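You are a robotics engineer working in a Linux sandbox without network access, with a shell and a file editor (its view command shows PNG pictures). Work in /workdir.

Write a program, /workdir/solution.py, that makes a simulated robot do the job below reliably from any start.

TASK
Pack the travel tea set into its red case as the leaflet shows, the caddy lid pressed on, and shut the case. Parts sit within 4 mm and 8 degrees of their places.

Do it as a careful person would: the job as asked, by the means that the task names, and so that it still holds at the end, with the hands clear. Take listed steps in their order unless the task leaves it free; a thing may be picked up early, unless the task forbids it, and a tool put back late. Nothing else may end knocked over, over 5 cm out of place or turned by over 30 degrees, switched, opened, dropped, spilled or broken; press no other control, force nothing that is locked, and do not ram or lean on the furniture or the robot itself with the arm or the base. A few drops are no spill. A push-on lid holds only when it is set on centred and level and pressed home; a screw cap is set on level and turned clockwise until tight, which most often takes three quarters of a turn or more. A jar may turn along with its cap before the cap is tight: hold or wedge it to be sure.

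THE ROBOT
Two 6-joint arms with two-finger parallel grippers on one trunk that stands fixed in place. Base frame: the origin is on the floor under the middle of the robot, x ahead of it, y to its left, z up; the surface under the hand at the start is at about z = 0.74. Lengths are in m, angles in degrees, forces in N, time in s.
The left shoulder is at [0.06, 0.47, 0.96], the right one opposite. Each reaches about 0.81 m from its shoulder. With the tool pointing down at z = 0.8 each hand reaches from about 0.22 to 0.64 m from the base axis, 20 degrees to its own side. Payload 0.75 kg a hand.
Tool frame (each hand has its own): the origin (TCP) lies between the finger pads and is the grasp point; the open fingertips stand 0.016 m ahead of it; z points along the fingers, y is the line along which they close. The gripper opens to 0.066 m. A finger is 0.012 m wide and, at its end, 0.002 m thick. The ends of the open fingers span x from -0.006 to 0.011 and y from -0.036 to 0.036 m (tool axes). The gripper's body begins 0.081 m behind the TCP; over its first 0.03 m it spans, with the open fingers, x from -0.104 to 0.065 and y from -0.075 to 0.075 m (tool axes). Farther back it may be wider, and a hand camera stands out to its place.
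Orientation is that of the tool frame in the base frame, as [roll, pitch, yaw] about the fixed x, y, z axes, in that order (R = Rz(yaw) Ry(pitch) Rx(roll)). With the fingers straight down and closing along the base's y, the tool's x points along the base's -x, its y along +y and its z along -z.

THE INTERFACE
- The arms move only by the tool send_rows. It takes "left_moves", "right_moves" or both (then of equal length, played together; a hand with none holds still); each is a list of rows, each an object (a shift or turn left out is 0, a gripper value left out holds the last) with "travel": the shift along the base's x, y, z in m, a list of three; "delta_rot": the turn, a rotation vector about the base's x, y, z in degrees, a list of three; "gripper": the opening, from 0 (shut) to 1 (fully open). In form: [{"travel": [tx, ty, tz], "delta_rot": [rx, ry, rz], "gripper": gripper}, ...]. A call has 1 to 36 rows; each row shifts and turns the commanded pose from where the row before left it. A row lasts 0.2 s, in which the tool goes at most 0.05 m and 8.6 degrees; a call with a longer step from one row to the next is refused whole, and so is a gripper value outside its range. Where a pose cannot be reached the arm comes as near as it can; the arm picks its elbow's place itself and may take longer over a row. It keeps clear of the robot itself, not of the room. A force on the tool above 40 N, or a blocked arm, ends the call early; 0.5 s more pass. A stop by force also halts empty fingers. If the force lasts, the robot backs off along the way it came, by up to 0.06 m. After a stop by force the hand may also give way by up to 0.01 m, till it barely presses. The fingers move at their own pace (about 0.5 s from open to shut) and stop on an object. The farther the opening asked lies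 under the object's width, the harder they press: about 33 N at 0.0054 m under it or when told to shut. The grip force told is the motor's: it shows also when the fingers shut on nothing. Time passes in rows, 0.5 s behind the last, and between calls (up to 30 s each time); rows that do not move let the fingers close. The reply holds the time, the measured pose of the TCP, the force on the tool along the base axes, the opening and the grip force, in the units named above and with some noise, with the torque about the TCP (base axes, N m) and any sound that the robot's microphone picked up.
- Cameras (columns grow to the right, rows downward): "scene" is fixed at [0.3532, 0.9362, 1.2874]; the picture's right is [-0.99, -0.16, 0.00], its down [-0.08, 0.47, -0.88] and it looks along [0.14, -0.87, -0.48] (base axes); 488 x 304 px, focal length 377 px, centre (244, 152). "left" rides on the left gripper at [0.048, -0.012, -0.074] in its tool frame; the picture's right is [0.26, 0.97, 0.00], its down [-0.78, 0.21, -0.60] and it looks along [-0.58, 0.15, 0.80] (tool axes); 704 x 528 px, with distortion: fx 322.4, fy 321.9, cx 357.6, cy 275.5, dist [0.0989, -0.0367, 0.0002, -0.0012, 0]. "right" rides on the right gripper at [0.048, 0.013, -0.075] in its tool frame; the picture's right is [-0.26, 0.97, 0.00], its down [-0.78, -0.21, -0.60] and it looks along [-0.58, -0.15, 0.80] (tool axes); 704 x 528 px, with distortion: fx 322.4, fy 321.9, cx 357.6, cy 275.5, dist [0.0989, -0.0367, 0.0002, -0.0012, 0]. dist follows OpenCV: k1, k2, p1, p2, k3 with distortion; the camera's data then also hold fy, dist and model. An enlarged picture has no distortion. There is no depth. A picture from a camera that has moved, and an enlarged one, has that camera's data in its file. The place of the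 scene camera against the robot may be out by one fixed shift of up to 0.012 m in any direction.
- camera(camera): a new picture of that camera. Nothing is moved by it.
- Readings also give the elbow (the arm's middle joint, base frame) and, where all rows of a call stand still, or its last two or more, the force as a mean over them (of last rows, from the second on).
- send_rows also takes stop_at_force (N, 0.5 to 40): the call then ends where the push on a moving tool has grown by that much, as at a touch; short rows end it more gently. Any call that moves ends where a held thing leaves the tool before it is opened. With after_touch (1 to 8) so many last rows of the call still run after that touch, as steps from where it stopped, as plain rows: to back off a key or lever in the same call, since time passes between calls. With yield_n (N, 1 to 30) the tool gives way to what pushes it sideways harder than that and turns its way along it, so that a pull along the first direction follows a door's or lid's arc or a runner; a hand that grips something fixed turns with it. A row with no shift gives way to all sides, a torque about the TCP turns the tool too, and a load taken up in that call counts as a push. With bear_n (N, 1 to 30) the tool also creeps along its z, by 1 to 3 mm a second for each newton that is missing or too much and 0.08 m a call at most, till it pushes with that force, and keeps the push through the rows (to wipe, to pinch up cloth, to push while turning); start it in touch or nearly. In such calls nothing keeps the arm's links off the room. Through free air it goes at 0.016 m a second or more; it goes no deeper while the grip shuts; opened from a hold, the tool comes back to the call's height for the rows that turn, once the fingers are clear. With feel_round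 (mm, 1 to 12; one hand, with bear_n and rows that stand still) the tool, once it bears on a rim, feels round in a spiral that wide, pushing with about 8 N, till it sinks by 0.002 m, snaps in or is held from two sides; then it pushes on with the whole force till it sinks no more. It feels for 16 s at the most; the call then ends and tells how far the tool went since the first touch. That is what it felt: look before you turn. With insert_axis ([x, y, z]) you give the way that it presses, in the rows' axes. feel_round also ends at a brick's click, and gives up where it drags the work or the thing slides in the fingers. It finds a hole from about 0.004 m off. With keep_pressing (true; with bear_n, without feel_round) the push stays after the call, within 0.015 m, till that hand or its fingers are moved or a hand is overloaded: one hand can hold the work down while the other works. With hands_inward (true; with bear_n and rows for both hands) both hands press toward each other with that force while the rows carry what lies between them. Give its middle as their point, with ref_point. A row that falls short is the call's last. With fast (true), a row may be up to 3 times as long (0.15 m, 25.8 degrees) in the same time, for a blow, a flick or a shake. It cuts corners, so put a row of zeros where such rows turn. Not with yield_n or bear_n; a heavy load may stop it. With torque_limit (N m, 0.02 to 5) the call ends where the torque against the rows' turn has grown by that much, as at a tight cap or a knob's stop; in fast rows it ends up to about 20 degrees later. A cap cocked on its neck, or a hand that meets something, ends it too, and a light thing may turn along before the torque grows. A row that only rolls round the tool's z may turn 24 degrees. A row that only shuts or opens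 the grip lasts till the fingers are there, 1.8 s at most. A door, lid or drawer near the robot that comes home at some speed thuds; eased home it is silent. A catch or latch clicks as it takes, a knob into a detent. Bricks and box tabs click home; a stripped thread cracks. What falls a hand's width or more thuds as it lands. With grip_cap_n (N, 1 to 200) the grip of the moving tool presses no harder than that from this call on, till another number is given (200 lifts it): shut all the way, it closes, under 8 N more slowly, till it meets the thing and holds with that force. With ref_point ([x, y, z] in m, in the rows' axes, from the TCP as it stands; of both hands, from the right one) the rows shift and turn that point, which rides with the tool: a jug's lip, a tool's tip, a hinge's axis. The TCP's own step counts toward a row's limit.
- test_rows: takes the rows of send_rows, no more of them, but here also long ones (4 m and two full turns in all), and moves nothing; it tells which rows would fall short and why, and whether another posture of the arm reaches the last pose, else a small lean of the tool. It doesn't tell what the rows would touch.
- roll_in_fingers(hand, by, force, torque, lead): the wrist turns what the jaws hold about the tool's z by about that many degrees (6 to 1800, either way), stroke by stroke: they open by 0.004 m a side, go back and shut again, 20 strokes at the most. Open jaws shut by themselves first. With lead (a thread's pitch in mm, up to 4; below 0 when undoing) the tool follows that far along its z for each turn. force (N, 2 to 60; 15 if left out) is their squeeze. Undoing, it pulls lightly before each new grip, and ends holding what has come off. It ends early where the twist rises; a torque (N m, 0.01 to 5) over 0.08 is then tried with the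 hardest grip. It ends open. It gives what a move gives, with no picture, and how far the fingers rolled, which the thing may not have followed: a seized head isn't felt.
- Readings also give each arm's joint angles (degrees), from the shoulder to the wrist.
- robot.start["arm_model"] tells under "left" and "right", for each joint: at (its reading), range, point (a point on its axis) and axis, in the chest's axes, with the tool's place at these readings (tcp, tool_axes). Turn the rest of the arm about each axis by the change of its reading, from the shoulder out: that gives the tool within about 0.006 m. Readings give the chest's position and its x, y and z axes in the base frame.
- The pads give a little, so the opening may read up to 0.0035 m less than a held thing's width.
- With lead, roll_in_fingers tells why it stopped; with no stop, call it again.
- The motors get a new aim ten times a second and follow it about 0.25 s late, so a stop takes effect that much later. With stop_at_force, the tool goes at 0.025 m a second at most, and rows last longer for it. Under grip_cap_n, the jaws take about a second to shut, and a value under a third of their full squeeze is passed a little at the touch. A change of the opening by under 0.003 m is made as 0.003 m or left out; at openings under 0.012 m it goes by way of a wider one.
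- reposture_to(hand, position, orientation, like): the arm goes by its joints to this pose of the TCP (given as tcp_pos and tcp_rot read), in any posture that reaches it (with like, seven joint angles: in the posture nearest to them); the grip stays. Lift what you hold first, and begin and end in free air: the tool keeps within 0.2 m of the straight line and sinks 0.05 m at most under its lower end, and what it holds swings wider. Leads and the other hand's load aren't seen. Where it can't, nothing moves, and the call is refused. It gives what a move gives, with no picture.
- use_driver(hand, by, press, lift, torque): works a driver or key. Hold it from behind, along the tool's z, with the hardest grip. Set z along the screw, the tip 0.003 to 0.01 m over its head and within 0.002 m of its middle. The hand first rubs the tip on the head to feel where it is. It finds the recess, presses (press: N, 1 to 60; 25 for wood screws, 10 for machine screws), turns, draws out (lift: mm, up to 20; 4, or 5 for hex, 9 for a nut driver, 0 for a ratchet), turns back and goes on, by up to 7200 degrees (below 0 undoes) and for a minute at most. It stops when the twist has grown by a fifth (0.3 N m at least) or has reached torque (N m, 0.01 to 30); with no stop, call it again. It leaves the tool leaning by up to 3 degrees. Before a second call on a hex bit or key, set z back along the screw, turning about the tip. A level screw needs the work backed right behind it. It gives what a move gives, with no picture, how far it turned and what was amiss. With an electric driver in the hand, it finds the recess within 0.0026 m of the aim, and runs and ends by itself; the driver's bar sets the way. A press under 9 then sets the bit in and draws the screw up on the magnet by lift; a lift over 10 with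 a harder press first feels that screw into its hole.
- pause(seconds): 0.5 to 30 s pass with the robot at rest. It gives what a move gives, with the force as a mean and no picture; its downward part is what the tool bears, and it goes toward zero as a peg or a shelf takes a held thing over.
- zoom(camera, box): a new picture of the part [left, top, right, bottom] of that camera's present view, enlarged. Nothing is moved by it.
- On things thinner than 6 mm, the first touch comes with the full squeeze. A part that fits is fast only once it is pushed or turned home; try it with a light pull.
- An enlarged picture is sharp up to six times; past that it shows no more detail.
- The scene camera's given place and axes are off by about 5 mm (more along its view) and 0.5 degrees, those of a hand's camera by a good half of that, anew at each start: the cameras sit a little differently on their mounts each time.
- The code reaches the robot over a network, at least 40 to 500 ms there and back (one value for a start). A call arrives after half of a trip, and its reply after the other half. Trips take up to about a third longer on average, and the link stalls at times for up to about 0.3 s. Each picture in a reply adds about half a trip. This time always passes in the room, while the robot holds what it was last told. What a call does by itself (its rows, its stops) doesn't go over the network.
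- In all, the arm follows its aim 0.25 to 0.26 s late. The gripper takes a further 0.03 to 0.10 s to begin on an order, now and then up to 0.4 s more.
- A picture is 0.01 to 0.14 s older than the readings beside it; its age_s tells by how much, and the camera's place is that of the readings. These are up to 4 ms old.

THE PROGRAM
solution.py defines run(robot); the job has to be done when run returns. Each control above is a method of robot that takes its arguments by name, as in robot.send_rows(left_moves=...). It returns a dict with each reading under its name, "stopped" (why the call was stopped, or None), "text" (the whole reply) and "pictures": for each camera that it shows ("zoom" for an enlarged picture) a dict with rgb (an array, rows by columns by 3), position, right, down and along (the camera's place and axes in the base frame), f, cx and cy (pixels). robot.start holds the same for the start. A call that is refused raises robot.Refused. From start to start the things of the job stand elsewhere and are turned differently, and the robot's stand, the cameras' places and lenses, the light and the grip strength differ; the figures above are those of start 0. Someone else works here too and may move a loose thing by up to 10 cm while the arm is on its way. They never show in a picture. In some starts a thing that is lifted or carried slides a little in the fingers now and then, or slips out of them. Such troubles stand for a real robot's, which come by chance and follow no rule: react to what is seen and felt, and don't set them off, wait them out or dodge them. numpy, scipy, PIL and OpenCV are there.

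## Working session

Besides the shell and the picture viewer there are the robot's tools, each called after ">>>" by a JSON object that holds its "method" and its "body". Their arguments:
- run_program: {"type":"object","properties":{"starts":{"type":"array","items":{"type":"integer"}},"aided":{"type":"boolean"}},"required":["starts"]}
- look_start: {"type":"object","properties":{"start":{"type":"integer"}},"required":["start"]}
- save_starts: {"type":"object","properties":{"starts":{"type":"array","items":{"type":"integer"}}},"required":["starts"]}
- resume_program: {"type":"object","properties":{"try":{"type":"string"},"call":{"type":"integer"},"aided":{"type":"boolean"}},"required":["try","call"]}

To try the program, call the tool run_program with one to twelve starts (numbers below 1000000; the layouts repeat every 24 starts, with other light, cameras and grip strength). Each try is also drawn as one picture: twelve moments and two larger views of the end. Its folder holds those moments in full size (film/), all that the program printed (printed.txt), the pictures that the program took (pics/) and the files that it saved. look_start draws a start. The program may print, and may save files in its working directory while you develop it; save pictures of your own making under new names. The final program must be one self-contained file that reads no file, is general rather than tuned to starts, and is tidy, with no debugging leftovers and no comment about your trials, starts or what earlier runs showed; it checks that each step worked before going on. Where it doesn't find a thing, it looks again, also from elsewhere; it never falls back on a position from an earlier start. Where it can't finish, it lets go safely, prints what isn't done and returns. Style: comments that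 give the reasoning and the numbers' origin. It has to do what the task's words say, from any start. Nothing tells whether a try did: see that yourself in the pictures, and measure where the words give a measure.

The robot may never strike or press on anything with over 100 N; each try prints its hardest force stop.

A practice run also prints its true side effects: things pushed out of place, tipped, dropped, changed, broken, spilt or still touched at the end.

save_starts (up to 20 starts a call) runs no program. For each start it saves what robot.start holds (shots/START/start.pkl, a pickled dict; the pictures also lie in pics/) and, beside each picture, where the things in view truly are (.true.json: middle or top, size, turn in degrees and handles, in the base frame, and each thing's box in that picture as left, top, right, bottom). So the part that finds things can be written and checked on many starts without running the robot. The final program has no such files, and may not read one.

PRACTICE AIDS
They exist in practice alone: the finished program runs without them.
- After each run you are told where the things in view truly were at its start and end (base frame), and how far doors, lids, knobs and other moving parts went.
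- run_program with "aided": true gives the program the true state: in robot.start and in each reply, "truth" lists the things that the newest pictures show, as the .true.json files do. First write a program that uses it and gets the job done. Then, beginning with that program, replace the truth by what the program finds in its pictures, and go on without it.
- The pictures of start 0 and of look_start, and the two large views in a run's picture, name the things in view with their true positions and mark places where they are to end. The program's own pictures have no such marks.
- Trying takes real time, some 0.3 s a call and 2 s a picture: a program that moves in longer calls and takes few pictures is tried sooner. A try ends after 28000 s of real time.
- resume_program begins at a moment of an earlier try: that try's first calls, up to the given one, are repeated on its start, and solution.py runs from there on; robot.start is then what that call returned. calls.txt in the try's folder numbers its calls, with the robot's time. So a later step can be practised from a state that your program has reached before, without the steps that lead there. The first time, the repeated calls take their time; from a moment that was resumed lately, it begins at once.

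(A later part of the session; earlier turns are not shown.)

```bash
cd /workdir && wc -l src/* dev/*.py | tail -60
```

```text
   158 src/80_packing.py
    12 dev/build.py
    24 dev/cam.py
    64 dev/devhead.py
    78 dev/fit0.py
    32 dev/kin0.py
    18 dev/lag.py
    34 dev/layouts.py
  1625 dev/lib.py
    15 dev/mont.py
    12 dev/plot.py
    41 dev/replay.py
    15 dev/show.py
    11 dev/t1.py
    33 dev/t10.py
    49 dev/t11.py
     9 dev/t12.py
    12 dev/t13.py
     8 dev/t14.py
     5 dev/t15.py
    12 dev/t16.py
    14 dev/t17.py
     9 dev/t18.py
    20 dev/t19.py
    19 dev/t2.py
    24 dev/t20.py
    18 dev/t21.py
    33 dev/t22.py
    26 dev/t23.py
    17 dev/t24.py
     4 dev/t25.py
    15 dev/t26.py
    23 dev/t27.py
    22 dev/t28.py
    22 dev/t29.py
    34 dev/t3.py
    18 dev/t30.py
    15 dev/t31.py
    11 dev/t32.py
    25 dev/t33.py
     7 dev/t34.py
    20 dev/t35.py
     8 dev/t36.py
    21 dev/t37.py
     6 dev/t4.py
    38 dev/t5.py
    50 dev/t6.py
    36 dev/t7.py
    19 dev/t8.py
    17 dev/t9.py
    10 dev/tq.py
    22 dev/x1.py
    16 dev/x2.py
    17 dev/x3.py
    12 dev/x4.py
    15 dev/x5.py
    10 dev/x6.py
    12 dev/x7.py
    19 dev/x8.py
  4394 total
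```

```bash
cd /workdir && cat src/10_geometry.py src/20_things.py
```

```text
"""Packs the travel tea set into its case in the leaflet's order and shuts the case.

The arms' readings are several degrees off, while the seats leave about 1 mm of
play. So each arm first calibrates itself on the case's foam, whose cut-outs make
a good target. Parts are found by their colour and their rims, and each is seen
again just before it is gripped, in the fingers above its seat, and once released.

Lengths are in m and angles in radians. A pose is a 4 x 4 matrix in the base frame.
"""
import functools

import cv2
import numpy as np
from scipy.optimize import least_squares
from scipy.spatial.transform import Rotation

MM = 0.001
DEG = np.pi / 180
TABLE = 0.74
UP = np.array([0.0, 0.0, 1.0])


class Trouble(Exception):
    """A step did not work; the caller looks again and decides how to go on."""


# ---------------------------------------------------------------- poses

def turn(axis, angle):
    """Rotation matrices about the axis 'x', 'y' or 'z', for one angle or many."""
    angle = np.asarray(angle, float)
    k = 'xyz'.index(axis)
    i, j = (k + 1) % 3, (k + 2) % 3
    matrix = np.zeros(angle.shape + (3, 3))
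    matrix[..., k, k] = 1
    matrix[..., i, i] = matrix[..., j, j] = np.cos(angle)
    matrix[..., j, i] = np.sin(angle)
    matrix[..., i, j] = -np.sin(angle)
    return matrix


def frame(place=(0, 0, 0), rotation=np.eye(3)):
    """Poses from places and rotation matrices."""
    place = np.asarray(place, float)
    pose = np.zeros(np.broadcast_shapes(place.shape[:-1], rotation.shape[:-2]) + (4, 4))
    pose[..., :3, :3], pose[..., :3, 3], pose[..., 3, 3] = rotation, place, 1
    return pose


def upright(place, yaw=0.0):
    return frame(place, turn('z', yaw))


def yaw_of(pose):
    return np.arctan2(pose[..., 1, 0], pose[..., 0, 0])


def tilt_of(pose):
    return np.arccos(np.clip(pose[2, 2], -1, 1))


def wrap(angle, period=2 * np.pi):
    return (angle + period / 2) % period - period / 2


def norm(vectors):
    return np.sqrt(np.sum(np.square(vectors), axis=-1))


def inverse(pose):
    back = np.swapaxes(pose[..., :3, :3], -1, -2)
    return frame(-(back @ pose[..., :3, 3:])[..., 0], back)


def carry(pose, points):
    """Points (n x 3) given in a pose's frame, in the frame that the pose is given in."""
    return points @ np.swapaxes(pose[..., :3, :3], -1, -2) + pose[..., None, :3, 3]


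def shifted(pose, by):
    return frame(by) @ pose


def small_move(six):
    """Poses from a shift and a rotation vector."""
    six = np.asarray(six, float)
    return frame(six[..., :3], Rotation.from_rotvec(six[..., 3:]).as_matrix())


def as_six(pose):
    return np.concatenate([pose[..., :3, 3], Rotation.from_matrix(pose[..., :3, :3]).as_rotvec()], -1)


def straight(start, end, step):
    """Poses from after start up to end, evenly spaced; a turn counts by a lever of 0.2 m."""
    six = as_six(inverse(start) @ end)
    count = int(max(norm(six[:3]), 0.2 * norm(six[3:])) / step) + 1
    return start @ small_move(np.outer(np.arange(1, count + 1) / count, six))


def grid(*axes):
    """Every combination of the given values, one to a row."""
    return np.stack(np.meshgrid(*axes, indexing='ij'), -1).reshape(-1, len(axes)).astype(float)


def span(half, step):
    """Values from -half to half, zero among them."""
    count = int(round(half / step))
    return np.arange(-count, count + 1) * step


# ---------------------------------------------------------------- solids

class Solid:
    """A box, or a cylinder about its z axis, given by its middle's pose and half sizes."""

    def __init__(self, pose, half, is_round=False):
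        self.pose, self.half, self.is_round = pose, np.asarray(half, float), is_round

    @classmethod
    def between(cls, pose, low, high, is_round=False):
        low, high = np.array(low, float), np.array(high, float)
        return cls(pose @ frame((low + high) / 2), (high - low) / 2, is_round)

    def local(self, points):
        return (points - self.pose[:3, 3]) @ self.pose[:3, :3]

    def distance(self, points):
        """Distance to the surface, below zero inside."""
        inner = np.abs(self.local(points))
        if self.is_round:
            over = [np.hypot(inner[..., 0], inner[..., 1]) - self.half[0], inner[..., 2] - self.half[2]]
        else:
            over = [inner[..., k] - self.half[k] for k in range(3)]
        return np.sqrt(sum(np.maximum(o, 0) ** 2 for o in over)) + np.minimum(np.maximum.reduce(over), 0)

    def corners(self):
        if not self.is_round:
            return carry(self.pose, grid((-1, 1), (-1, 1), (-1, 1)) * self.half)
        angle, side = grid(np.arange(16) * np.pi / 8, (-1, 1)).T
        return carry(self.pose, np.c_[np.cos(angle), np.sin(angle), side] * self.half)

    def hides(self, eye, points):
        """Whether the solid's box stands between the eye and each point."""
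        start = self.local(eye)
        way = self.local(points) - start + 1e-9
        first, second = (-self.half - start) / way, (self.half - start) / way
        enter, leave = np.minimum(first, second).max(-1), np.maximum(first, second).min(-1)
        return (enter < leave) & (enter < 1) & (leave > 0)


# An outline is an array of edge samples: n x (point, direction along the edge, facing) x 3.
# An edge is only looked for from the side that it faces.

def circle(radius, z, at=(0, 0), overhang=None, count=48):
    """A level circle: a rim seen from above, or a line round a wall that overhangs it by that slope."""
    angle = np.arange(count) * 2 * np.pi / count
    out = np.c_[np.cos(angle), np.sin(angle), 0 * angle]
    facing = np.tile(UP, (count, 1)) if overhang is None else out - (overhang + 0.05) * UP
    return np.stack([radius * out + [*at, z], np.cross(UP, out), facing], 1)


def moved(outline, pose):
    return outline @ pose[:3, :3].T + np.outer((1, 0, 0), pose[:3, 3])


def line(start, end, step=4 * MM, facing=UP):
    start, end = np.array(start, float), np.array(end, float)
    count = max(int(norm(end - start) / step), 3)
    points = start + (np.arange(count)[:, None] + 0.5) / count * (end - start)
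    along = (end - start) / norm(end - start)
    return np.stack([points, np.tile(along, (count, 1)), np.tile(facing, (count, 1))], 1)


def rectangle(at, half, z, step, trim):
    """A level rectangle, run anticlockwise like a circle, without its corners."""
    signs = np.array([(-1, -1), (1, -1), (1, 1), (-1, 1), (-1, -1)])
    corners = np.c_[np.array(at) + signs * half, np.full(5, z)]
    sides = []
    for start, end in zip(corners, corners[1:]):
        cut = trim * (end - start) / norm(end - start)
        sides.append(line(start + cut, end - cut, step))
    return np.concatenate(sides)


# ---------------------------------------------------------------- the tea set
# All sizes were measured in enlarged pictures. The case's frame lies in the middle of the
# foam's top, x to the right as the leaflet draws it and y toward the hinge.

FOAM_TOP = TABLE + 30 * MM
FOAM_HALF = np.array([150, 105]) * MM
CASE_HALF = np.array([158, 113]) * MM
HINGE = np.array([0, 114, 2]) * MM
LID_DEPTH = 82 * MM
LID_OPEN = 102 * DEG
HANDLE = np.array([0, -253, 27]) * MM       # the middle of its bar, from the hinge, lid shut

# Round holes as x, y, radius, depth; slots as x, y, half length, half width, depth.
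HOLES = {name: np.array(size) * MM for name, size in {
    'teapot': (-98, 57.7, 28.25, 15), 'jug': (-6, 57.7, 27.5, 18), 'caddy': (84, 57.7, 25.7, 20),
    'cup 1': (-108, -64.5, 24, 16), 'cup 2': (-36, -64.5, 24, 16),
    'cup 3': (36, -64.5, 24, 16), 'cup 4': (108, -64.5, 24, 16)}.items()}
SLOTS = {name: np.array(size) * MM for name, size in {
    'tongs': (-58, -4.4, 71.1, 9.05, 6), 'scoop': (90, -4.4, 43.6, 15.05, 6)}.items()}


def foam_outline():
    """The foam's edges, each run so that the bright foam lies to its right."""
    border = rectangle((0, 0), FOAM_HALF, 0, 12 * MM, 12 * MM)
    border[:, 1] *= -1
    return np.concatenate([circle(hole[2], 0, hole[:2], count=32) for hole in HOLES.values()]
                          + [rectangle(slot[:2], slot[2:4], 0, 6 * MM, 2 * MM) for slot in SLOTS.values()]
                          + [border])


FOAM_OUTLINE = foam_outline()


def lid_pose(case, angle):
    return case @ frame(HINGE, turn('x', -angle))


def case_solids(case, angle=LID_OPEN):
    """The tray, then the hollow lid: four walls, its padded top and the handle."""
    x, y, wall, pad = CASE_HALF[0], -2 * CASE_HALF[1] - MM, 8 * MM, 58 * MM
    pieces = [((-x, y, 0), (wall - x, 0, LID_DEPTH)), ((x - wall, y, 0), (x, 0, LID_DEPTH)),
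              ((-x, y, 0), (x, y + wall, LID_DEPTH)), ((-x, -wall, 0), (x, 0, LID_DEPTH)),
              ((-x, y, pad), (x, 0, LID_DEPTH)),
              (HANDLE - np.array([46, 5, 5]) * MM, HANDLE + np.array([46, 27, 5]) * MM)]
    tray = Solid.between(case, (*-CASE_HALF, TABLE - FOAM_TOP), (*CASE_HALF, HINGE[2]))
    return [tray] + [Solid.between(lid_pose(case, angle), *piece) for piece in pieces]


# Each part's hue: the logarithms of red and of blue over green, with the foam taken as white.
HUES = {'tongs': (0.13, -0.2), 'scoop': (0.15, -0.3), 'teapot': (0.34, 0), 'basket': (-0.04, 0.16),
        'teapot lid': (0.27, 0.05), 'jug': (-0.02, 0.1), 'strainer': (0.18, -0.39), 'caddy': (-0.24, 0.02),
        'stopper': (-0.03, 0.17), 'caddy lid': (-0.19, -0.01), 'cup': (-0.23, 0.02)}

# The leaflet, an A3 sheet, leans back from its frame's x axis: half its width, its upper edge's y and z.
LEAFLET = np.array([210, 139, 263]) * MM


def leaflet_solid(pose):
    """The sheet with 1 cm to spare, and the room behind it."""
    sheet = pose @ frame((0, 0, 0), turn('x', np.arctan2(LEAFLET[2], LEAFLET[1])))
    return Solid.between(sheet, (-LEAFLET[0] - 0.01, -0.01, -0.15), (LEAFLET[0] + 0.01, norm(LEAFLET[1:]) + 0.01, 0.005))


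class Part:
    """A part of the set. Its frame lies in the middle of its foot, turned like the case's once packed.

    Sizes are given in mm. shape lists stacked cylinders as (radius, top), or one bar as (half
    length, half width, top). edges lists circles as (radius, z) or (radius, z, overhang). grip
    is the fingertips' height and the width there. The part goes on the one below, or in the foam,
    with its foot at the height rise; it is then sunk into that by depth, with that much play.
    """

    def __init__(self, name, shape, edges, grip, depth, play, below=None, rise=None, extra=()):
        self.name, self.kind, self.below = name, name.rstrip(' 1234'), below
        self.shape = np.array(shape) * MM
        self.is_bar = self.shape.shape[1] == 3
        self.height, self.radius = self.shape[-1, -1], self.shape[:, 0].max()
        self.grip_z, self.width = np.array(grip) * MM
        self.depth, self.play = depth * MM, play * MM
        self.rims = [np.array(edge) * MM for edge in edges if len(edge) == 2]
        self.outline = np.concatenate([circle(edge[0] * MM, edge[1] * MM, (0, 0), *edge[2:]) for edge in edges]
                                      + list(extra))
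        self.spout = None                   # its outline, if there is one
        self.period = 0.0                   # the least turn that leaves it looking the same
        self.balance = 0.0                  # where along x its weight is centred
        self.offset = frame((0, 0, rise * MM) if below else (*{**HOLES, **SLOTS}[name][:2], -self.depth))
        self.pose = None                    # None while it isn't known
        self.packed = False

    def solids(self, pose=None):
        pose = self.pose if pose is None else pose
        feet = np.r_[0, self.shape[:-1, -1]]
        solids = [Solid.between(pose, (-size[0], -size[-2], foot), (size[0], size[-2], size[-1]), not self.is_bar)
                  for size, foot in zip(self.shape, feet)]
        if self.spout is not None:
            solids.append(Solid.between(pose, self.spout[:, 0].min(0), self.spout[:, 0].max(0)))
        return solids

    def edges(self, sunk=False):
        """Its outline with the spout; sunk leaves out what its seat covers."""
        outline = self.outline if self.spout is None else np.r_[self.outline, self.spout]
        return outline[outline[:, 0, 2] >= sunk * self.depth]

    def corners(self, pose):
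        return np.concatenate([solid.corners() for solid in self.solids(pose)])

    def seat(self, case):
        """Where it belongs: on the part below as that was last seen, else as the leaflet has it."""
        if self.below is None:
            return case @ self.offset
        return (self.below.pose if self.below.packed else self.below.seat(case)) @ self.offset


def spout_outline(reach, z, slope, length, end_radius, root_radius):
    """A spout toward -y: the end face, and both sides as far as they stand out past the rim."""
    end = frame((0, -reach * MM, z * MM), turn('x', (90 - slope) * DEG))
    sides = [line(*carry(end, np.array([(side * end_radius, 0, 0), (side * root_radius, 0, -length)]) * MM), MM)
             for side in (-1, 1)]
    return np.concatenate([moved(circle(end_radius * MM, 0, count=20), end)] + sides)


def bar_outline(half_length, half_width, open_from):
    """The edges of a 16 mm tall bar with 3 mm walls, hollow from open_from to its +x end."""
    def edge(start, end, facing=UP, step=4):
        return line(np.array(start) * MM, np.array(end) * MM, step * MM, facing)

    x, y, edges = half_length, half_width, []
    for side in (-1, 1):
        edges += [edge((-x, side * y, 16), (x, side * y, 16)),
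                  edge((open_from, side * (y - 3), 16), (x, side * (y - 3), 16)),
                  edge((-x, side * y, 0), (x, side * y, 0), (0, side, -0.15))]
        edges += [edge((end, side * y, 16), (end, side * (y - 3), 16)) for end in (-x, x)]
        edges += [edge((end, side * y, 2), (end, side * y, 14), (0, side, -0.15), 2) for end in (-x, x)]
    if open_from > -x:
        edges += [edge((end, 3 - y, 16), (end, y - 3, 16), step=1) for end in (-x, open_from)]
    return edges


def tea_set():
    """The parts, in the leaflet's order."""
    tongs = Part('tongs', [(70, 8, 16)], [], (8, 16), 6, 1.0, extra=bar_outline(70, 8, -50))
    scoop = Part('scoop', [(42.5, 14, 16)], [], (8, 28), 6, 1.0, extra=bar_outline(42.5, 14, -42.5))
    teapot = Part('teapot', [(27, 16), (30, 56)], [(27.5, 56), (23.5, 56), (25, 0, 0.25)], (35, 60), 15, 3)
    basket = Part('basket', [(22, 34), (27, 45)], [(27, 45), (20.4, 45), (27, 34, 0), (20, 0, 0.25)],
                  (37, 54), 34, 3, teapot, 22)
    pot_lid = Part('teapot lid', [(26, 10), (8.5, 23.5)], [(26, 9), (8.5, 23), (26, 7, 0)],
                   (14, 16), 7, 1.4, basket, 38)
    jug = Part('jug', [(28, 66)], [(28, 66), (25.3, 66), (28, 47, 0), (28, 40, 0), (25.5, 0, 0.1)], (50, 56), 18, 2)
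    strainer = Part('strainer', [(22, 12), (29, 24)], [(29, 24), (26, 24), (29, 12, 0)], (15, 58), 12, 5, jug, 54)
    caddy = Part('caddy', [(25, 46), (22.2, 60)],
                 [(22.2, 60), (19.4, 60), (25, 46, 0), (25, 41, 0), (25, 38, 0), (25, 0, 0)], (35, 50), 20, 0.7)
    stopper = Part('stopper', [(21.6, 7), (7, 21)], [(21.6, 7), (7, 20.5), (21.6, 5, 0)], (11, 14), 5, 0.6, caddy, 55)
    caddy_lid = Part('caddy lid', [(25, 32)], [(25, 31), (16, 32), (13, 32), (25, 0, 0)], (20, 50), 14, 0.4, caddy, 46)
    cups = [Part(f'cup {k}', [(22, 14), (25, 36)], [(25, 36), (22.6, 36), (17, 0, 0.4)], (24, 48), 16, 5)
            for k in (1, 2, 3, 4)]
    teapot.spout = spout_outline(40.5, 56.5, 58, 14, 4, 5)
    jug.spout = spout_outline(34.5, 64, 50, 7, 4.5, 5.6)
    tongs.period = teapot.period = jug.period = 2 * np.pi
    scoop.period = np.pi
    tongs.balance = -11.5 * MM
    return [tongs, scoop, teapot, basket, pot_lid, jug, strainer, caddy, stopper, caddy_lid, *cups]
```

```bash
cd /workdir && cat src/30_arm.py
```

```text
# ---------------------------------------------------------------- the arms
# Link lengths follow from arm_model. The six angles here are: the waist's heading, the upper
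# arm's pitch below level, the elbow's bend, the forearm's roll, the wrist's bend and its roll.

UPPER_ARM, FOREARM, WRIST_TO_TCP = 0.3058, 0.3000, 0.1997
FOOT_TO_SHOULDER = 0.127
TOOL_IN_WRIST = np.array([[0.0, 0, 1], [0, 1, 0], [-1, 0, 0]])
DOWN = np.diag([-1.0, 1, -1])
TIP = 16 * MM                               # the fingertips stand this far ahead of the TCP
PAD = np.array([3.9 * MM, 0, TIP])          # the middle between their edges, which are what grips
FULL_OPEN = 66 * MM

# The joints' ranges in those angles, less some room for corrections. The elbow and the wrist
# also stay off straight, where a small move of the tool needs a large one of the joints.
JOINT_LOW = np.array([-150, -150, 18, -120, 16, -168]) * DEG
JOINT_HIGH = np.array([150, -9.7, 150, 120, 122, 168]) * DEG

# What calibration finds for an arm, with the spread expected of it: the joints' zeros,
# the shift and tilt of the arm's foot, the shift and turn of the camera on its mount.
ERROR_SPREAD = np.r_[np.array([1.5, 0.7, 0.7, 3, 2, 3]) * DEG,
                     1.5 * MM, 1.5 * MM, 0.5 * MM, 0.4 * DEG, 0.4 * DEG, 0.01 * DEG,
                     [3.5 * MM] * 3, [0.3 * DEG] * 3]


def lags(joints):
    """How far the command leads the joints: to carry the arm, and for friction whichever way they move.

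    At the shoulder both grow with the wrist's distance. The figures are means over many moves.
    """
    reach = UPPER_ARM * np.cos(joints[1]) + FOREARM * np.cos(joints[1] + joints[2])
    return np.array([0, -2.4 * reach, -0.7, 0, 0.25, 0]) * DEG, np.array([0.1, 1.7 * reach, 0.35, 0.15, 0.1, 0]) * DEG


def tool_rotation(heading, tilt=0.0, lean=0.0):
    """Fingers down, then swung toward the heading by tilt (about their closing line)."""
    return turn('z', heading) @ turn('y', -np.asarray(tilt)) @ turn('x', lean) @ DOWN


def finger_corners(opening, side, levels):
    """Corners of one finger's cross-sections, at the given distances behind its tip."""
    levels = np.asarray(levels) * MM
    steps = np.array([0, 56, 66, 74, 90]) * MM

    def taper(*values):
        return np.interp(levels, steps, values) * MM

    xs = taper(-1.2, -21.3, -24, -24, -20), taper(8.9, 27.3, 31, 28, 20)
    ys = taper(0, 3, 3, 3, 3), taper(2.5, 24, 26, 26, 26)
    return np.concatenate([np.c_[x, side * (opening / 2 + y), TIP - levels] for x in xs for y in ys])


def hand_balls(opening):
    """The hand as balls (x, y, z, radius) in the tool's frame, measured in side views."""
    balls = []
    for side in (-1, 1):
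        corners = finger_corners(opening, side, (0, 9, 19, 30, 43, 56, 70)).reshape(4, -1, 3)
        points = np.concatenate([*corners, (corners[1] + corners[3]) / 2])
        balls.append(np.c_[points, np.zeros(len(points))])
    rail = grid((-16, 12), span(63, 21), (-87,), (18,))
    housing = grid((-90, -66, -42), (-7, 7), (-118,), (22,))
    others = np.array([(55, 13, -84, 14), (55, -13, -84, 14), (36, 0, -88, 16),
                       (-6, 0, -125, 34), (0, 0, -157, 34), (0, 0, -195, 30)])
    return np.concatenate(balls + [rail * MM, housing * MM, others * MM])


class Arm:
    """One arm: its calibrated geometry, and moves that allow for the joints' friction."""

    def __init__(self, robot, side):
        self.robot, self.side = robot, side
        self.outward = 1 if side == 'left' else -1
        start = robot.start
        self.shoulder = np.add(start['arm_model'][side]['point'][1], start['chest position'])
        self.errors = np.zeros(len(ERROR_SPREAD))
        self.read(start)
        self.mount = inverse(self.tool) @ camera_pose(start['pictures'][side])
        self.lens = Lens(start['pictures'][side])
        self.white = np.zeros(3)            # the logarithms of the foam's colour in this camera
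        self.trim = np.zeros(6)             # what the command's lead was last seen to lack
        self.aim = self.resting(self.joints)    # the commanded pose, as joint angles
        self.held = None                    # the part in the fingers ...
        self.hold = None                    # ... and its pose in the tool's frame

    # -- geometry; errors = 0 gives the poses that the robot reads and is commanded in

    def root(self, errors):
        foot = frame(self.shoulder - FOOT_TO_SHOULDER * UP)
        return foot @ small_move(errors[6:12]) @ frame(FOOT_TO_SHOULDER * UP)

    def links(self, joints, errors):
        """Poses of the forearm, at the elbow, and of the tool."""
        q = np.moveaxis(joints + errors[:6], -1, 0)
        upper = turn('z', q[0]) @ turn('y', q[1])
        forearm = self.root(errors) @ frame(UPPER_ARM * upper[..., 0], upper @ turn('y', q[2]))
        wrist = turn('x', q[3]) @ turn('y', q[4]) @ turn('x', q[5]) @ TOOL_IN_WRIST
        return forearm, forearm @ frame([FOREARM, 0, 0] + WRIST_TO_TCP * wrist[..., 2], wrist)

    def joints_for(self, tool, errors=None):
        """Joint angles, elbow up, for tool poses. Out of reach, the elbow comes out straight."""
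        errors = self.errors if errors is None else errors
        tool = inverse(self.root(errors)) @ tool
        x, y, z = np.moveaxis(tool[..., :3, 3] - WRIST_TO_TCP * tool[..., :3, 2], -1, 0)
        far = np.clip(np.sqrt(x * x + y * y + z * z), 0.05, UPPER_ARM + FOREARM - 1e-6)
        waist = np.arctan2(y, x)
        pitch = -np.arctan2(z, np.hypot(x, y)) - np.arccos(
            (UPPER_ARM ** 2 + far ** 2 - FOREARM ** 2) / (2 * UPPER_ARM * far))
        elbow = np.arccos((far ** 2 - UPPER_ARM ** 2 - FOREARM ** 2) / (2 * UPPER_ARM * FOREARM))
        w = turn('y', -pitch - elbow) @ turn('z', -waist) @ tool[..., :3, :3] @ TOOL_IN_WRIST.T
        return np.stack([waist, pitch, elbow, np.arctan2(w[..., 1, 0], -w[..., 2, 0]),
                         np.arccos(np.clip(w[..., 0, 0], -1, 1)),
                         np.arctan2(w[..., 0, 1], w[..., 0, 2])], -1) - errors[:6]

    def leeway(self, tools):
        """How far the tightest joint stays from its limit; below zero a pose is out of reach."""
        joints = self.joints_for(tools)
        return np.minimum(joints - JOINT_LOW, JOINT_HIGH - joints).min(-1)

    def eye_at(self, joints, errors):
        """The camera's pose: x to the picture's right, y down, z along the view."""
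        mount = frame(errors[12:15]) @ self.mount @ small_move(np.r_[0, 0, 0, errors[15:18]])
        return self.links(joints, errors)[1] @ mount

    @property
    def tool(self):
        return self.links(self.joints, self.errors)[1]

    @property
    def eye(self):
        return self.eye_at(self.joints, self.errors)

    def clearance(self, tools, solids, opening, load=None):
        """For each tool pose, the least gap from hand, forearm and load (points) to the solids."""
        balls = hand_balls(opening)
        if load is not None:
            balls = np.r_[balls, np.c_[load, np.zeros(len(load))]]
        along = grid(np.linspace(0, FOREARM, 11), (0,), (0,))
        forearm = self.links(self.joints_for(tools), self.errors)[0]
        points = np.concatenate([carry(tools, balls[:, :3]), carry(forearm, along)], 1)
        radii = np.r_[balls[:, 3], np.full(len(along), 28 * MM)]
        gaps = np.full(points.shape[:2], 0.05)      # more room than this is of no interest
        sizes = np.broadcast_to(radii, gaps.shape)
        for solid in solids:
            corners = solid.corners()
            near = np.all((points > corners.min(0) - 0.085) & (points < corners.max(0) + 0.085), -1)
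            gaps[near] = np.minimum(gaps[near], solid.distance(points[near]) - sizes[near])
        # Only fingers and load may come down to the table.
        body = radii > 0
        return np.minimum(gaps.min(1), (points[:, body, 2] - radii[body]).min(1) - TABLE)

    # -- motion

    def read(self, reply):
        rotation = Rotation.from_euler('xyz', reply[self.side + '_tcp_rot'], degrees=True).as_matrix()
        self.joints = self.joints_for(frame(reply[self.side + '_tcp_pos'], rotation), 0 * self.errors)
        self.opening = reply[self.side + '_opening']
        self.force = np.array(reply[self.side + '_force'])

    def resting(self, joints):
        """The command under which the joints stay at these angles."""
        return joints + lags(joints)[0] + self.trim

    def send(self, aims, opening=None, pace=1.0, **options):
        """Commands the joint angles in turn. Returns the robot's reply."""
        poses = self.links(np.array([self.aim, *aims]), 0 * self.errors)[1]
        rows = []
        for before, after in zip(poses, poses[1:]):
            travel = after[:3, 3] - before[:3, 3]
            swing = Rotation.from_matrix(after[:3, :3] @ before[:3, :3].T).as_rotvec(degrees=True)
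            count = int(max(norm(travel) / 0.049, norm(swing) / 8.5) / pace) + 1   # a row's limits
            rows += [{'travel': (travel / count).tolist(), 'delta_rot': (swing / count).tolist()}
                     for _ in range(count)]
        if opening is not None:
            rows[0]['gripper'] = float(np.clip(opening / FULL_OPEN, 0, 1))
        for first in range(0, len(rows), 36):
            reply = self.robot.send_rows(**{self.side + '_moves': rows[first:first + 36]}, **options)
            self.read(reply)
            if reply['stopped']:            # the robot then takes the measured pose as its command
                self.aim = self.joints
                raise Trouble(f'the {self.side} arm {reply["stopped"]}')
            if 'out of reach' in reply['text']:
                self.aim = self.resting(self.joints)
                raise Trouble(f'the {self.side} arm fell short')
        self.aim = np.array(aims[-1])
        return reply

    def drive(self, path, opening=None, pace=1.0, free=True, **options):
        """Takes the joints through a list of angles; free says that the move ends out of touch.

        Each joint is commanded ahead by its friction's lag. That lead is taken back at the end,
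        or the joint would creep on for seconds.
        """
        last, way, aims = self.joints, np.zeros(6), []
        for joints in path:
            moves = np.abs(joints - last) > 0.02 * DEG
            way, last = np.where(moves, np.sign(joints - last), way), np.where(moves, joints, last)
            aims.append(self.resting(joints) + way * lags(joints)[1])
        self.send(aims + [aims[-1], aims[-1], self.resting(path[-1])], opening, pace, **options)
        if free:
            self.trim = self.trim + np.clip(path[-1] - self.joints, -DEG, DEG)

    def follow(self, tools, opening=None, pace=1.0, free=True, **options):
        self.drive(self.joints_for(np.reshape(tools, (-1, 4, 4))), opening, pace, free, **options)

    def glide(self, tool, step=8 * MM, free=True, **options):
        """Moves in a straight line, by one step in 0.2 s."""
        self.follow(straight(self.tool, tool, step), free=free, **options)

    def place_of(self, point):
        return carry(self.tool, np.array([point]))[0]

    def settle(self, tool, tolerance):
        """Glides to a pose, and on till the fingertips are there."""
        for _ in range(4):
            self.glide(tool)
            if norm(self.place_of(PAD) - carry(tool, PAD[None])[0]) < tolerance:
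                break
        if _ > 1: note('settle', _, (self.place_of(PAD) - carry(tool, PAD[None])[0]) / MM)  #DEV

    def nudge(self, by, **options):
        """Shifts the command itself."""
        exact = 0 * self.errors
        return self.send([self.joints_for(shifted(self.links(self.aim, exact)[1], by), exact)], **options)

    def lower(self, point, goal, step, slack):
        """Lowers a point of the tool's frame to the goal, steering it sideways after each step.

        Going one way only, the joints follow to within 1 mm. It ends early once the command has
        gone on by slack without the tool. Returns the height that is left.
        """
        behind = 0.0
        for _ in range(40):
            off = goal - self.place_of(point)
            TRACE.append(off)  #DEV
            if off[2] > -0.4 * MM or behind > slack:
                break
            down = min(step, 0.5 * MM - 0.7 * off[2])
            self.nudge((*np.clip(0.6 * off[:2], -MM, MM), -down))
            sunk = goal[2] - self.place_of(point)[2] - off[2]
            behind = behind + down - sunk if sunk < 0.5 * down else 0.0
        trace()  #DEV
        return -off[2]

    def relax(self):
        """Takes back whatever the arm presses with."""
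        self.send([self.resting(self.joints)])

    def set_fingers(self, opening):
        self.send([self.aim, self.aim], opening)
```

```bash
cd /workdir && cat src/40_vision.py
```

```text
# ---------------------------------------------------------------- pictures

class Lens:
    def __init__(self, picture):
        self.focal = np.array([picture['f'], picture.get('fy', picture['f'])])
        self.centre = np.array([picture['cx'], picture['cy']]) - 0.5     # from pixel edges to indices
        self.distortion = np.array(picture.get('dist', np.zeros(5)), float)
        self.shape = picture['rgb'].shape[:2]

    def pixels(self, points):
        """Where points in the camera's frame appear."""
        depth = np.maximum(points[..., 2], 2 * MM)
        x, y = points[..., 0] / depth, points[..., 1] / depth
        k1, k2, p1, p2, k3 = self.distortion
        r2 = np.minimum(x * x + y * y, 2.2)     # the formula only holds up to the picture's corners
        gain = 1 + r2 * (k1 + r2 * (k2 + r2 * k3))
        near_x, near_y = np.clip(x, -1.5, 1.5), np.clip(y, -1.5, 1.5)
        return np.stack([x * gain + 2 * p1 * near_x * near_y + p2 * (r2 + 2 * near_x ** 2),
                         y * gain + 2 * p2 * near_x * near_y + p1 * (r2 + 2 * near_y ** 2)],
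                        -1) * self.focal + self.centre

    def free_of(self, bodies):
        """A mask of the pixels that none of these convex bodies (their corners) covers."""
        mask = np.ones(self.shape, np.uint8)
        for corners in bodies:
            ahead, behind = corners[corners[:, 2] >= 5 * MM], corners[corners[:, 2] < 5 * MM]
            if len(ahead) == 0:
                continue
            # What lies behind the camera is cut off.
            share = (ahead[:, None, 2:] - 5 * MM) / (ahead[:, None, 2:] - behind[:, 2:])
            cuts = (ahead[:, None] + share * (behind - ahead[:, None])).reshape(-1, 3)
            hull = cv2.convexHull(np.round(self.pixels(np.r_[ahead, cuts])).astype(np.int32))
            cv2.fillConvexPoly(mask, hull, 0)
        return cv2.erode(mask, np.ones((7, 7), np.uint8), borderValue=0)


def camera_pose(picture):
    axes = np.c_[picture['right'], picture['down'], picture['along']]
    return frame(picture['position'], Rotation.from_matrix(axes).as_matrix())


def sample(image, pixels):
    """The image's values at the pixels; zero outside it."""
    flat = pixels.reshape(-1, 2).astype(np.float32)
    padded = np.resize(flat, (-(-len(flat) // 1000), 1000, 2))      # remap takes a map of limited sides
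    values = cv2.remap(image, padded, None, cv2.INTER_LINEAR)
    return values.reshape(-1, *image.shape[2:])[:len(flat)].reshape(pixels.shape[:-1] + image.shape[2:])


def strength(change, signed):
    """How strong an edge is; signed, only one that gets brighter counts."""
    return change[..., 1] if signed else norm(change) / np.sqrt(3)


def finger_bodies(arm):
    """The two fingers' corners in the frame of the hand's camera."""
    to_eye = inverse(arm.eye) @ arm.tool
    return [carry(to_eye, finger_corners(arm.opening, side, levels))
            for side in (-1, 1) for levels in ((-0.5, 56), (56, 66, 74))]


class View:
    """A new picture from a hand's camera, with the calibrated pose that it was taken from."""

    def __init__(self, arm):
        picture = arm.robot.camera(camera=arm.side)['pictures'][arm.side]
        # The arm creeps on after a move, so its pose is taken from the picture's own data.
        arm.joints = arm.joints_for(camera_pose(picture) @ inverse(arm.mount), 0 * arm.errors)
        self.arm, self.lens, self.joints = arm, arm.lens, arm.joints
        self.eye, self.tool = arm.eye, arm.tool
        self.fingers = finger_bodies(arm)
        self.free = self.lens.free_of(self.fingers)
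        # Edges are judged by ratios, which are the same in light and in shade. The 12 grey
        # levels keep the grain of dark places down.
        self.image = cv2.GaussianBlur(np.asarray(picture['rgb'], np.float32), (0, 0), 0.9) + 12

    def pixels(self, points):
        return self.lens.pixels((points - self.eye[:3, 3]) @ self.eye[:3, :3])

    def mask(self, solids):
        """From now on, leaves out what these solids and the fingers cover."""
        to_eye = inverse(self.eye)
        self.free = self.lens.free_of(self.fingers + [carry(to_eye, solid.corners()) for solid in solids])
        return self

    def colours(self, points):
        """The logarithms of the colours at those of the points that can be seen."""
        pixels = self.pixels(points)
        return np.log(sample(self.image, pixels)[sample(self.free, pixels) > 0])

    def trace(self, outline, pose):
        """An outline's pixels, the unit normals there, and which of its samples can be seen."""
        back = np.swapaxes(pose[..., :3, :3], -1, -2)
        points = carry(pose, outline[:, 0])
        pixels = self.pixels(points)
        along = self.pixels(points + 1e-4 * outline[:, 1] @ back) - pixels
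        normals = along[..., ::-1] * [-1, 1] / (norm(along)[..., None] + 1e-12)
        faces = np.sum((self.eye[:3, 3] - points) * (outline[:, 2] @ back), -1) > 0
        return pixels, normals, faces & (sample(self.free, pixels) > 0)

    def change(self, pixels, normals, width):
        """By what share each colour changes across each pixel.

        The pixels come in rows, each of which is held against its mean brightness.
        """
        after, before = (sample(self.image, pixels + side * width * normals) for side in (1, -1))
        return 2 * (after - before) / (np.mean(after + before, -2, keepdims=True) + 1)

    def edges_near(self, outline, pose, reach, signed):
        """Looks across the outline, up to reach pixels, for the strongest edge at each sample."""
        pixels, normals, seen = self.trace(outline, pose)
        offsets = span(reach + 0.5, 0.5)
        # Five probes side by side, over 3 mm of the edge, even out the grain.
        abreast = self.pixels(carry(pose, outline[:, 0] + span(1.4, 0.7)[:, None, None] * MM * outline[:, 1]))
        probes = abreast[:, :, None] + offsets[:, None] * normals[:, None]
        steps = strength(self.change(probes, normals[:, None], 1.0).mean(0), signed) * sample(self.free, probes[2])
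        best = np.argmax(steps * (1 - 0.4 * (offsets / offsets[-1]) ** 2), 1)
        inner = np.clip(best, 1, len(offsets) - 2)
        before, peak, after = (steps[np.arange(len(best)), inner + k] for k in (-1, 0, 1))
        offset = offsets[inner] + 0.25 * np.clip((before - after) / (before - 2 * peak + after - 1e-9), -2, 2)
        found = seen & (best == inner) & (peak > 0.035)     # above the grain
        return pixels + offset[:, None] * normals, normals, found, seen


class Fit:
    """An outline laid on the edges in some views: its pose, and how many samples bear it out.

    spread tells how far the pose may be from the guess, along and about the guess's own axes.
    """

    def __init__(self, views, outline, guess, spread, reaches=(4, 3, 2), signed=False):
        six, spread = np.zeros(6), np.array(spread, float)
        for reach in reaches:
            edges = [view.edges_near(outline, guess @ small_move(six), reach, signed) for view in views]
            for _ in range(3):              # Gauss-Newton steps in which stray edges count for little
                poses = guess @ small_move(six + np.r_[np.zeros((1, 6)), 1e-5 * np.eye(6)])
                gaps = np.concatenate([
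                    np.sum((view.pixels(carry(poses, outline[found, 0])) - at[found]) * normals[found], -1)
                    for view, (at, normals, found, _) in zip(views, edges)], 1)
                slopes = (gaps[1:] - gaps[0]) / 1e-5
                weighted = slopes / (1 + (gaps[0] / (0.25 * reach)) ** 2)
                # Doubt is the pose's covariance if each sample were a pixel off.
                self.doubt = np.linalg.inv(weighted @ slopes.T + np.diag(spread ** -2))
                six -= self.doubt @ (weighted @ gaps[0] + six / spread ** 2)
        self.pose = guess @ small_move(six)
        self.seen = sum(int(edge[3].sum()) for edge in edges)
        self.hits = int(np.sum(np.abs(gaps[0]) < 0.9))
        self.share = self.hits / max(self.seen, 1)


def best_match(views, outline, poses, width, signed=False):
    """Of many poses, the one in which the outline lies on the most edges, give or take width pixels."""
    total, count = np.zeros(len(poses)), np.zeros(len(poses))
    for view in views:
        for first in range(0, len(poses), 1500):
            some = slice(first, first + 1500)
            pixels, normals, seen = view.trace(outline, poses[some])
            steps = strength(view.change(pixels[..., None, :], normals[..., None, :], width), signed)[..., 0]
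            total[some] += np.sum(seen * steps / (np.abs(steps) + 0.15), 1)
            count[some] += seen.sum(1)
    return poses[np.argmax(total / (count + 0.3 * len(outline)))]


class Chart:
    """A level patch of the room, onto which pictures are drawn as seen from straight above."""

    def __init__(self, low, high, cell):
        self.cell = cell
        xs, ys = (np.arange(low[k], high[k], cell) for k in (0, 1))
        self.places = grid(xs, ys).reshape(len(xs), len(ys), 2)

    def draw(self, view, z):
        """The logarithms of the view's colours at height z, and where they could be seen."""
        pixels = view.pixels(np.dstack([self.places, np.full(self.places.shape[:2], z)])).astype(np.float32)
        return (np.log(cv2.remap(view.image, pixels, None, cv2.INTER_LINEAR, borderMode=cv2.BORDER_REPLICATE)),
                cv2.remap(view.free, pixels, None, cv2.INTER_NEAREST).astype(np.float32))

    def edges(self, views, z):
        """The views' edges at height z, added up: cosine and sine of twice their bearing, and the weight.

        Only edges that truly lie at that height fall on the same cells in all views.
        """
        total = np.zeros((3, *self.places.shape[:2]), np.float32)
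        for view in views:
            colours, seen = self.draw(view, z)
            dy, dx = (cv2.Sobel(colours, -1, *order, scale=1 / 8) for order in ((1, 0), (0, 1)))
            xx, yy, xy = (cv2.transform(product, np.ones((1, 3)) / 3) for product in (dx * dx, dy * dy, dx * dy))
            height = view.eye[2, 3] - z
            far = np.hypot(norm(self.places - view.eye[:2, 3]), height)
            weight = seen * np.minimum(1, 0.25 * height / far ** 2) ** 2    # less where pixels are coarse
            total += weight * np.array([xx - yy, 2 * xy, xx + yy + 0.002]) / (xx + yy + 0.002)
        return total

    def kernel(self, outline, values=1):
        """A level outline as a kernel for correlate, which then gives a mean over its samples."""
        half = int(np.abs(outline[:, 0, :2]).max() / self.cell) + 2
        kernel = np.zeros((2 * half + 1, 2 * half + 1))
        np.add.at(kernel, tuple((np.round(outline[:, 0, :2] / self.cell).astype(int) + half).T), values)
        return kernel / len(outline)

    def match(self, edges, outline):
        """For a level outline laid on each cell: how well the edges follow it, from -1 to 1."""
        bearing = 2 * np.arctan2(outline[:, 1, 0], -outline[:, 1, 1])
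        cos, sin, weight = (correlate(layer, self.kernel(outline, values))
                            for layer, values in zip(edges, (np.cos(bearing), np.sin(bearing), 1)))
        return (cos + sin) / (weight + 0.25)

    def peaks(self, score, count):
        """The cells of the highest peaks."""
        tops = np.where(score == cv2.dilate(score, np.ones((15, 15))), score, -1)
        return list(zip(*np.unravel_index(np.argsort(-tops, None)[:count], score.shape)))


def correlate(layer, kernel):
    return cv2.filter2D(layer.astype(np.float32), -1, kernel.astype(np.float32), borderType=cv2.BORDER_CONSTANT)


# ---------------------------------------------------------------- finding the case

ANY_POSE = [0.03] * 3 + [8 * DEG] * 3       # a spread that covers an uncalibrated camera


def foam_pattern(places):
    """1 on the bright foam, -1 in its cut-outs and on the red rim, 0 beyond the case."""
    foam = np.all(np.abs(places) < FOAM_HALF, -1)
    for hole in HOLES.values():
        foam &= norm(places - hole[:2]) > hole[2]
    for slot in SLOTS.values():
        foam &= np.any(np.abs(places - slot[:2]) > slot[2:4], -1)
    return (2.0 * foam - 1) * np.all(np.abs(places) < CASE_HALF, -1)


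def search_case(view):
    """Looks for the foam all over a view. Returns its fit, or None."""
    chart = Chart((0.1, -0.6), (1.0, 0.6), 4 * MM)
    colours, seen = chart.draw(view, FOAM_TOP)
    around = cv2.GaussianBlur(colours[..., 1] * seen, (0, 0), 7) / (cv2.GaussianBlur(seen, (0, 0), 7) + 1e-3)
    contrast = np.tanh((colours[..., 1] - around) / 0.15) * seen
    side = span(0.196, chart.cell)
    offsets = grid(side, side).reshape(len(side), len(side), 2)
    guesses = []
    for yaw in np.arange(0, 360, 5) * DEG:
        score = correlate(contrast, foam_pattern(offsets @ turn('z', yaw)[:2, :2]))
        guesses.append((score.max(), yaw, *chart.places.reshape(-1, 2)[score.argmax()]))
    fits = [Fit([view], FOAM_OUTLINE, upright((x, y, FOAM_TOP), yaw), ANY_POSE,
                (widest, widest, 10, 8, 5, 3, 3), signed=True)
            for _, yaw, x, y in sorted(guesses, reverse=True)[:5] for widest in (10, 20)]
    best = max(fits, key=lambda fit: fit.hits)
    # Turned end for end, the outline still finds the border, but no more than a third of its edges.
    return best if best.hits > 170 and best.share > 0.5 else None
```

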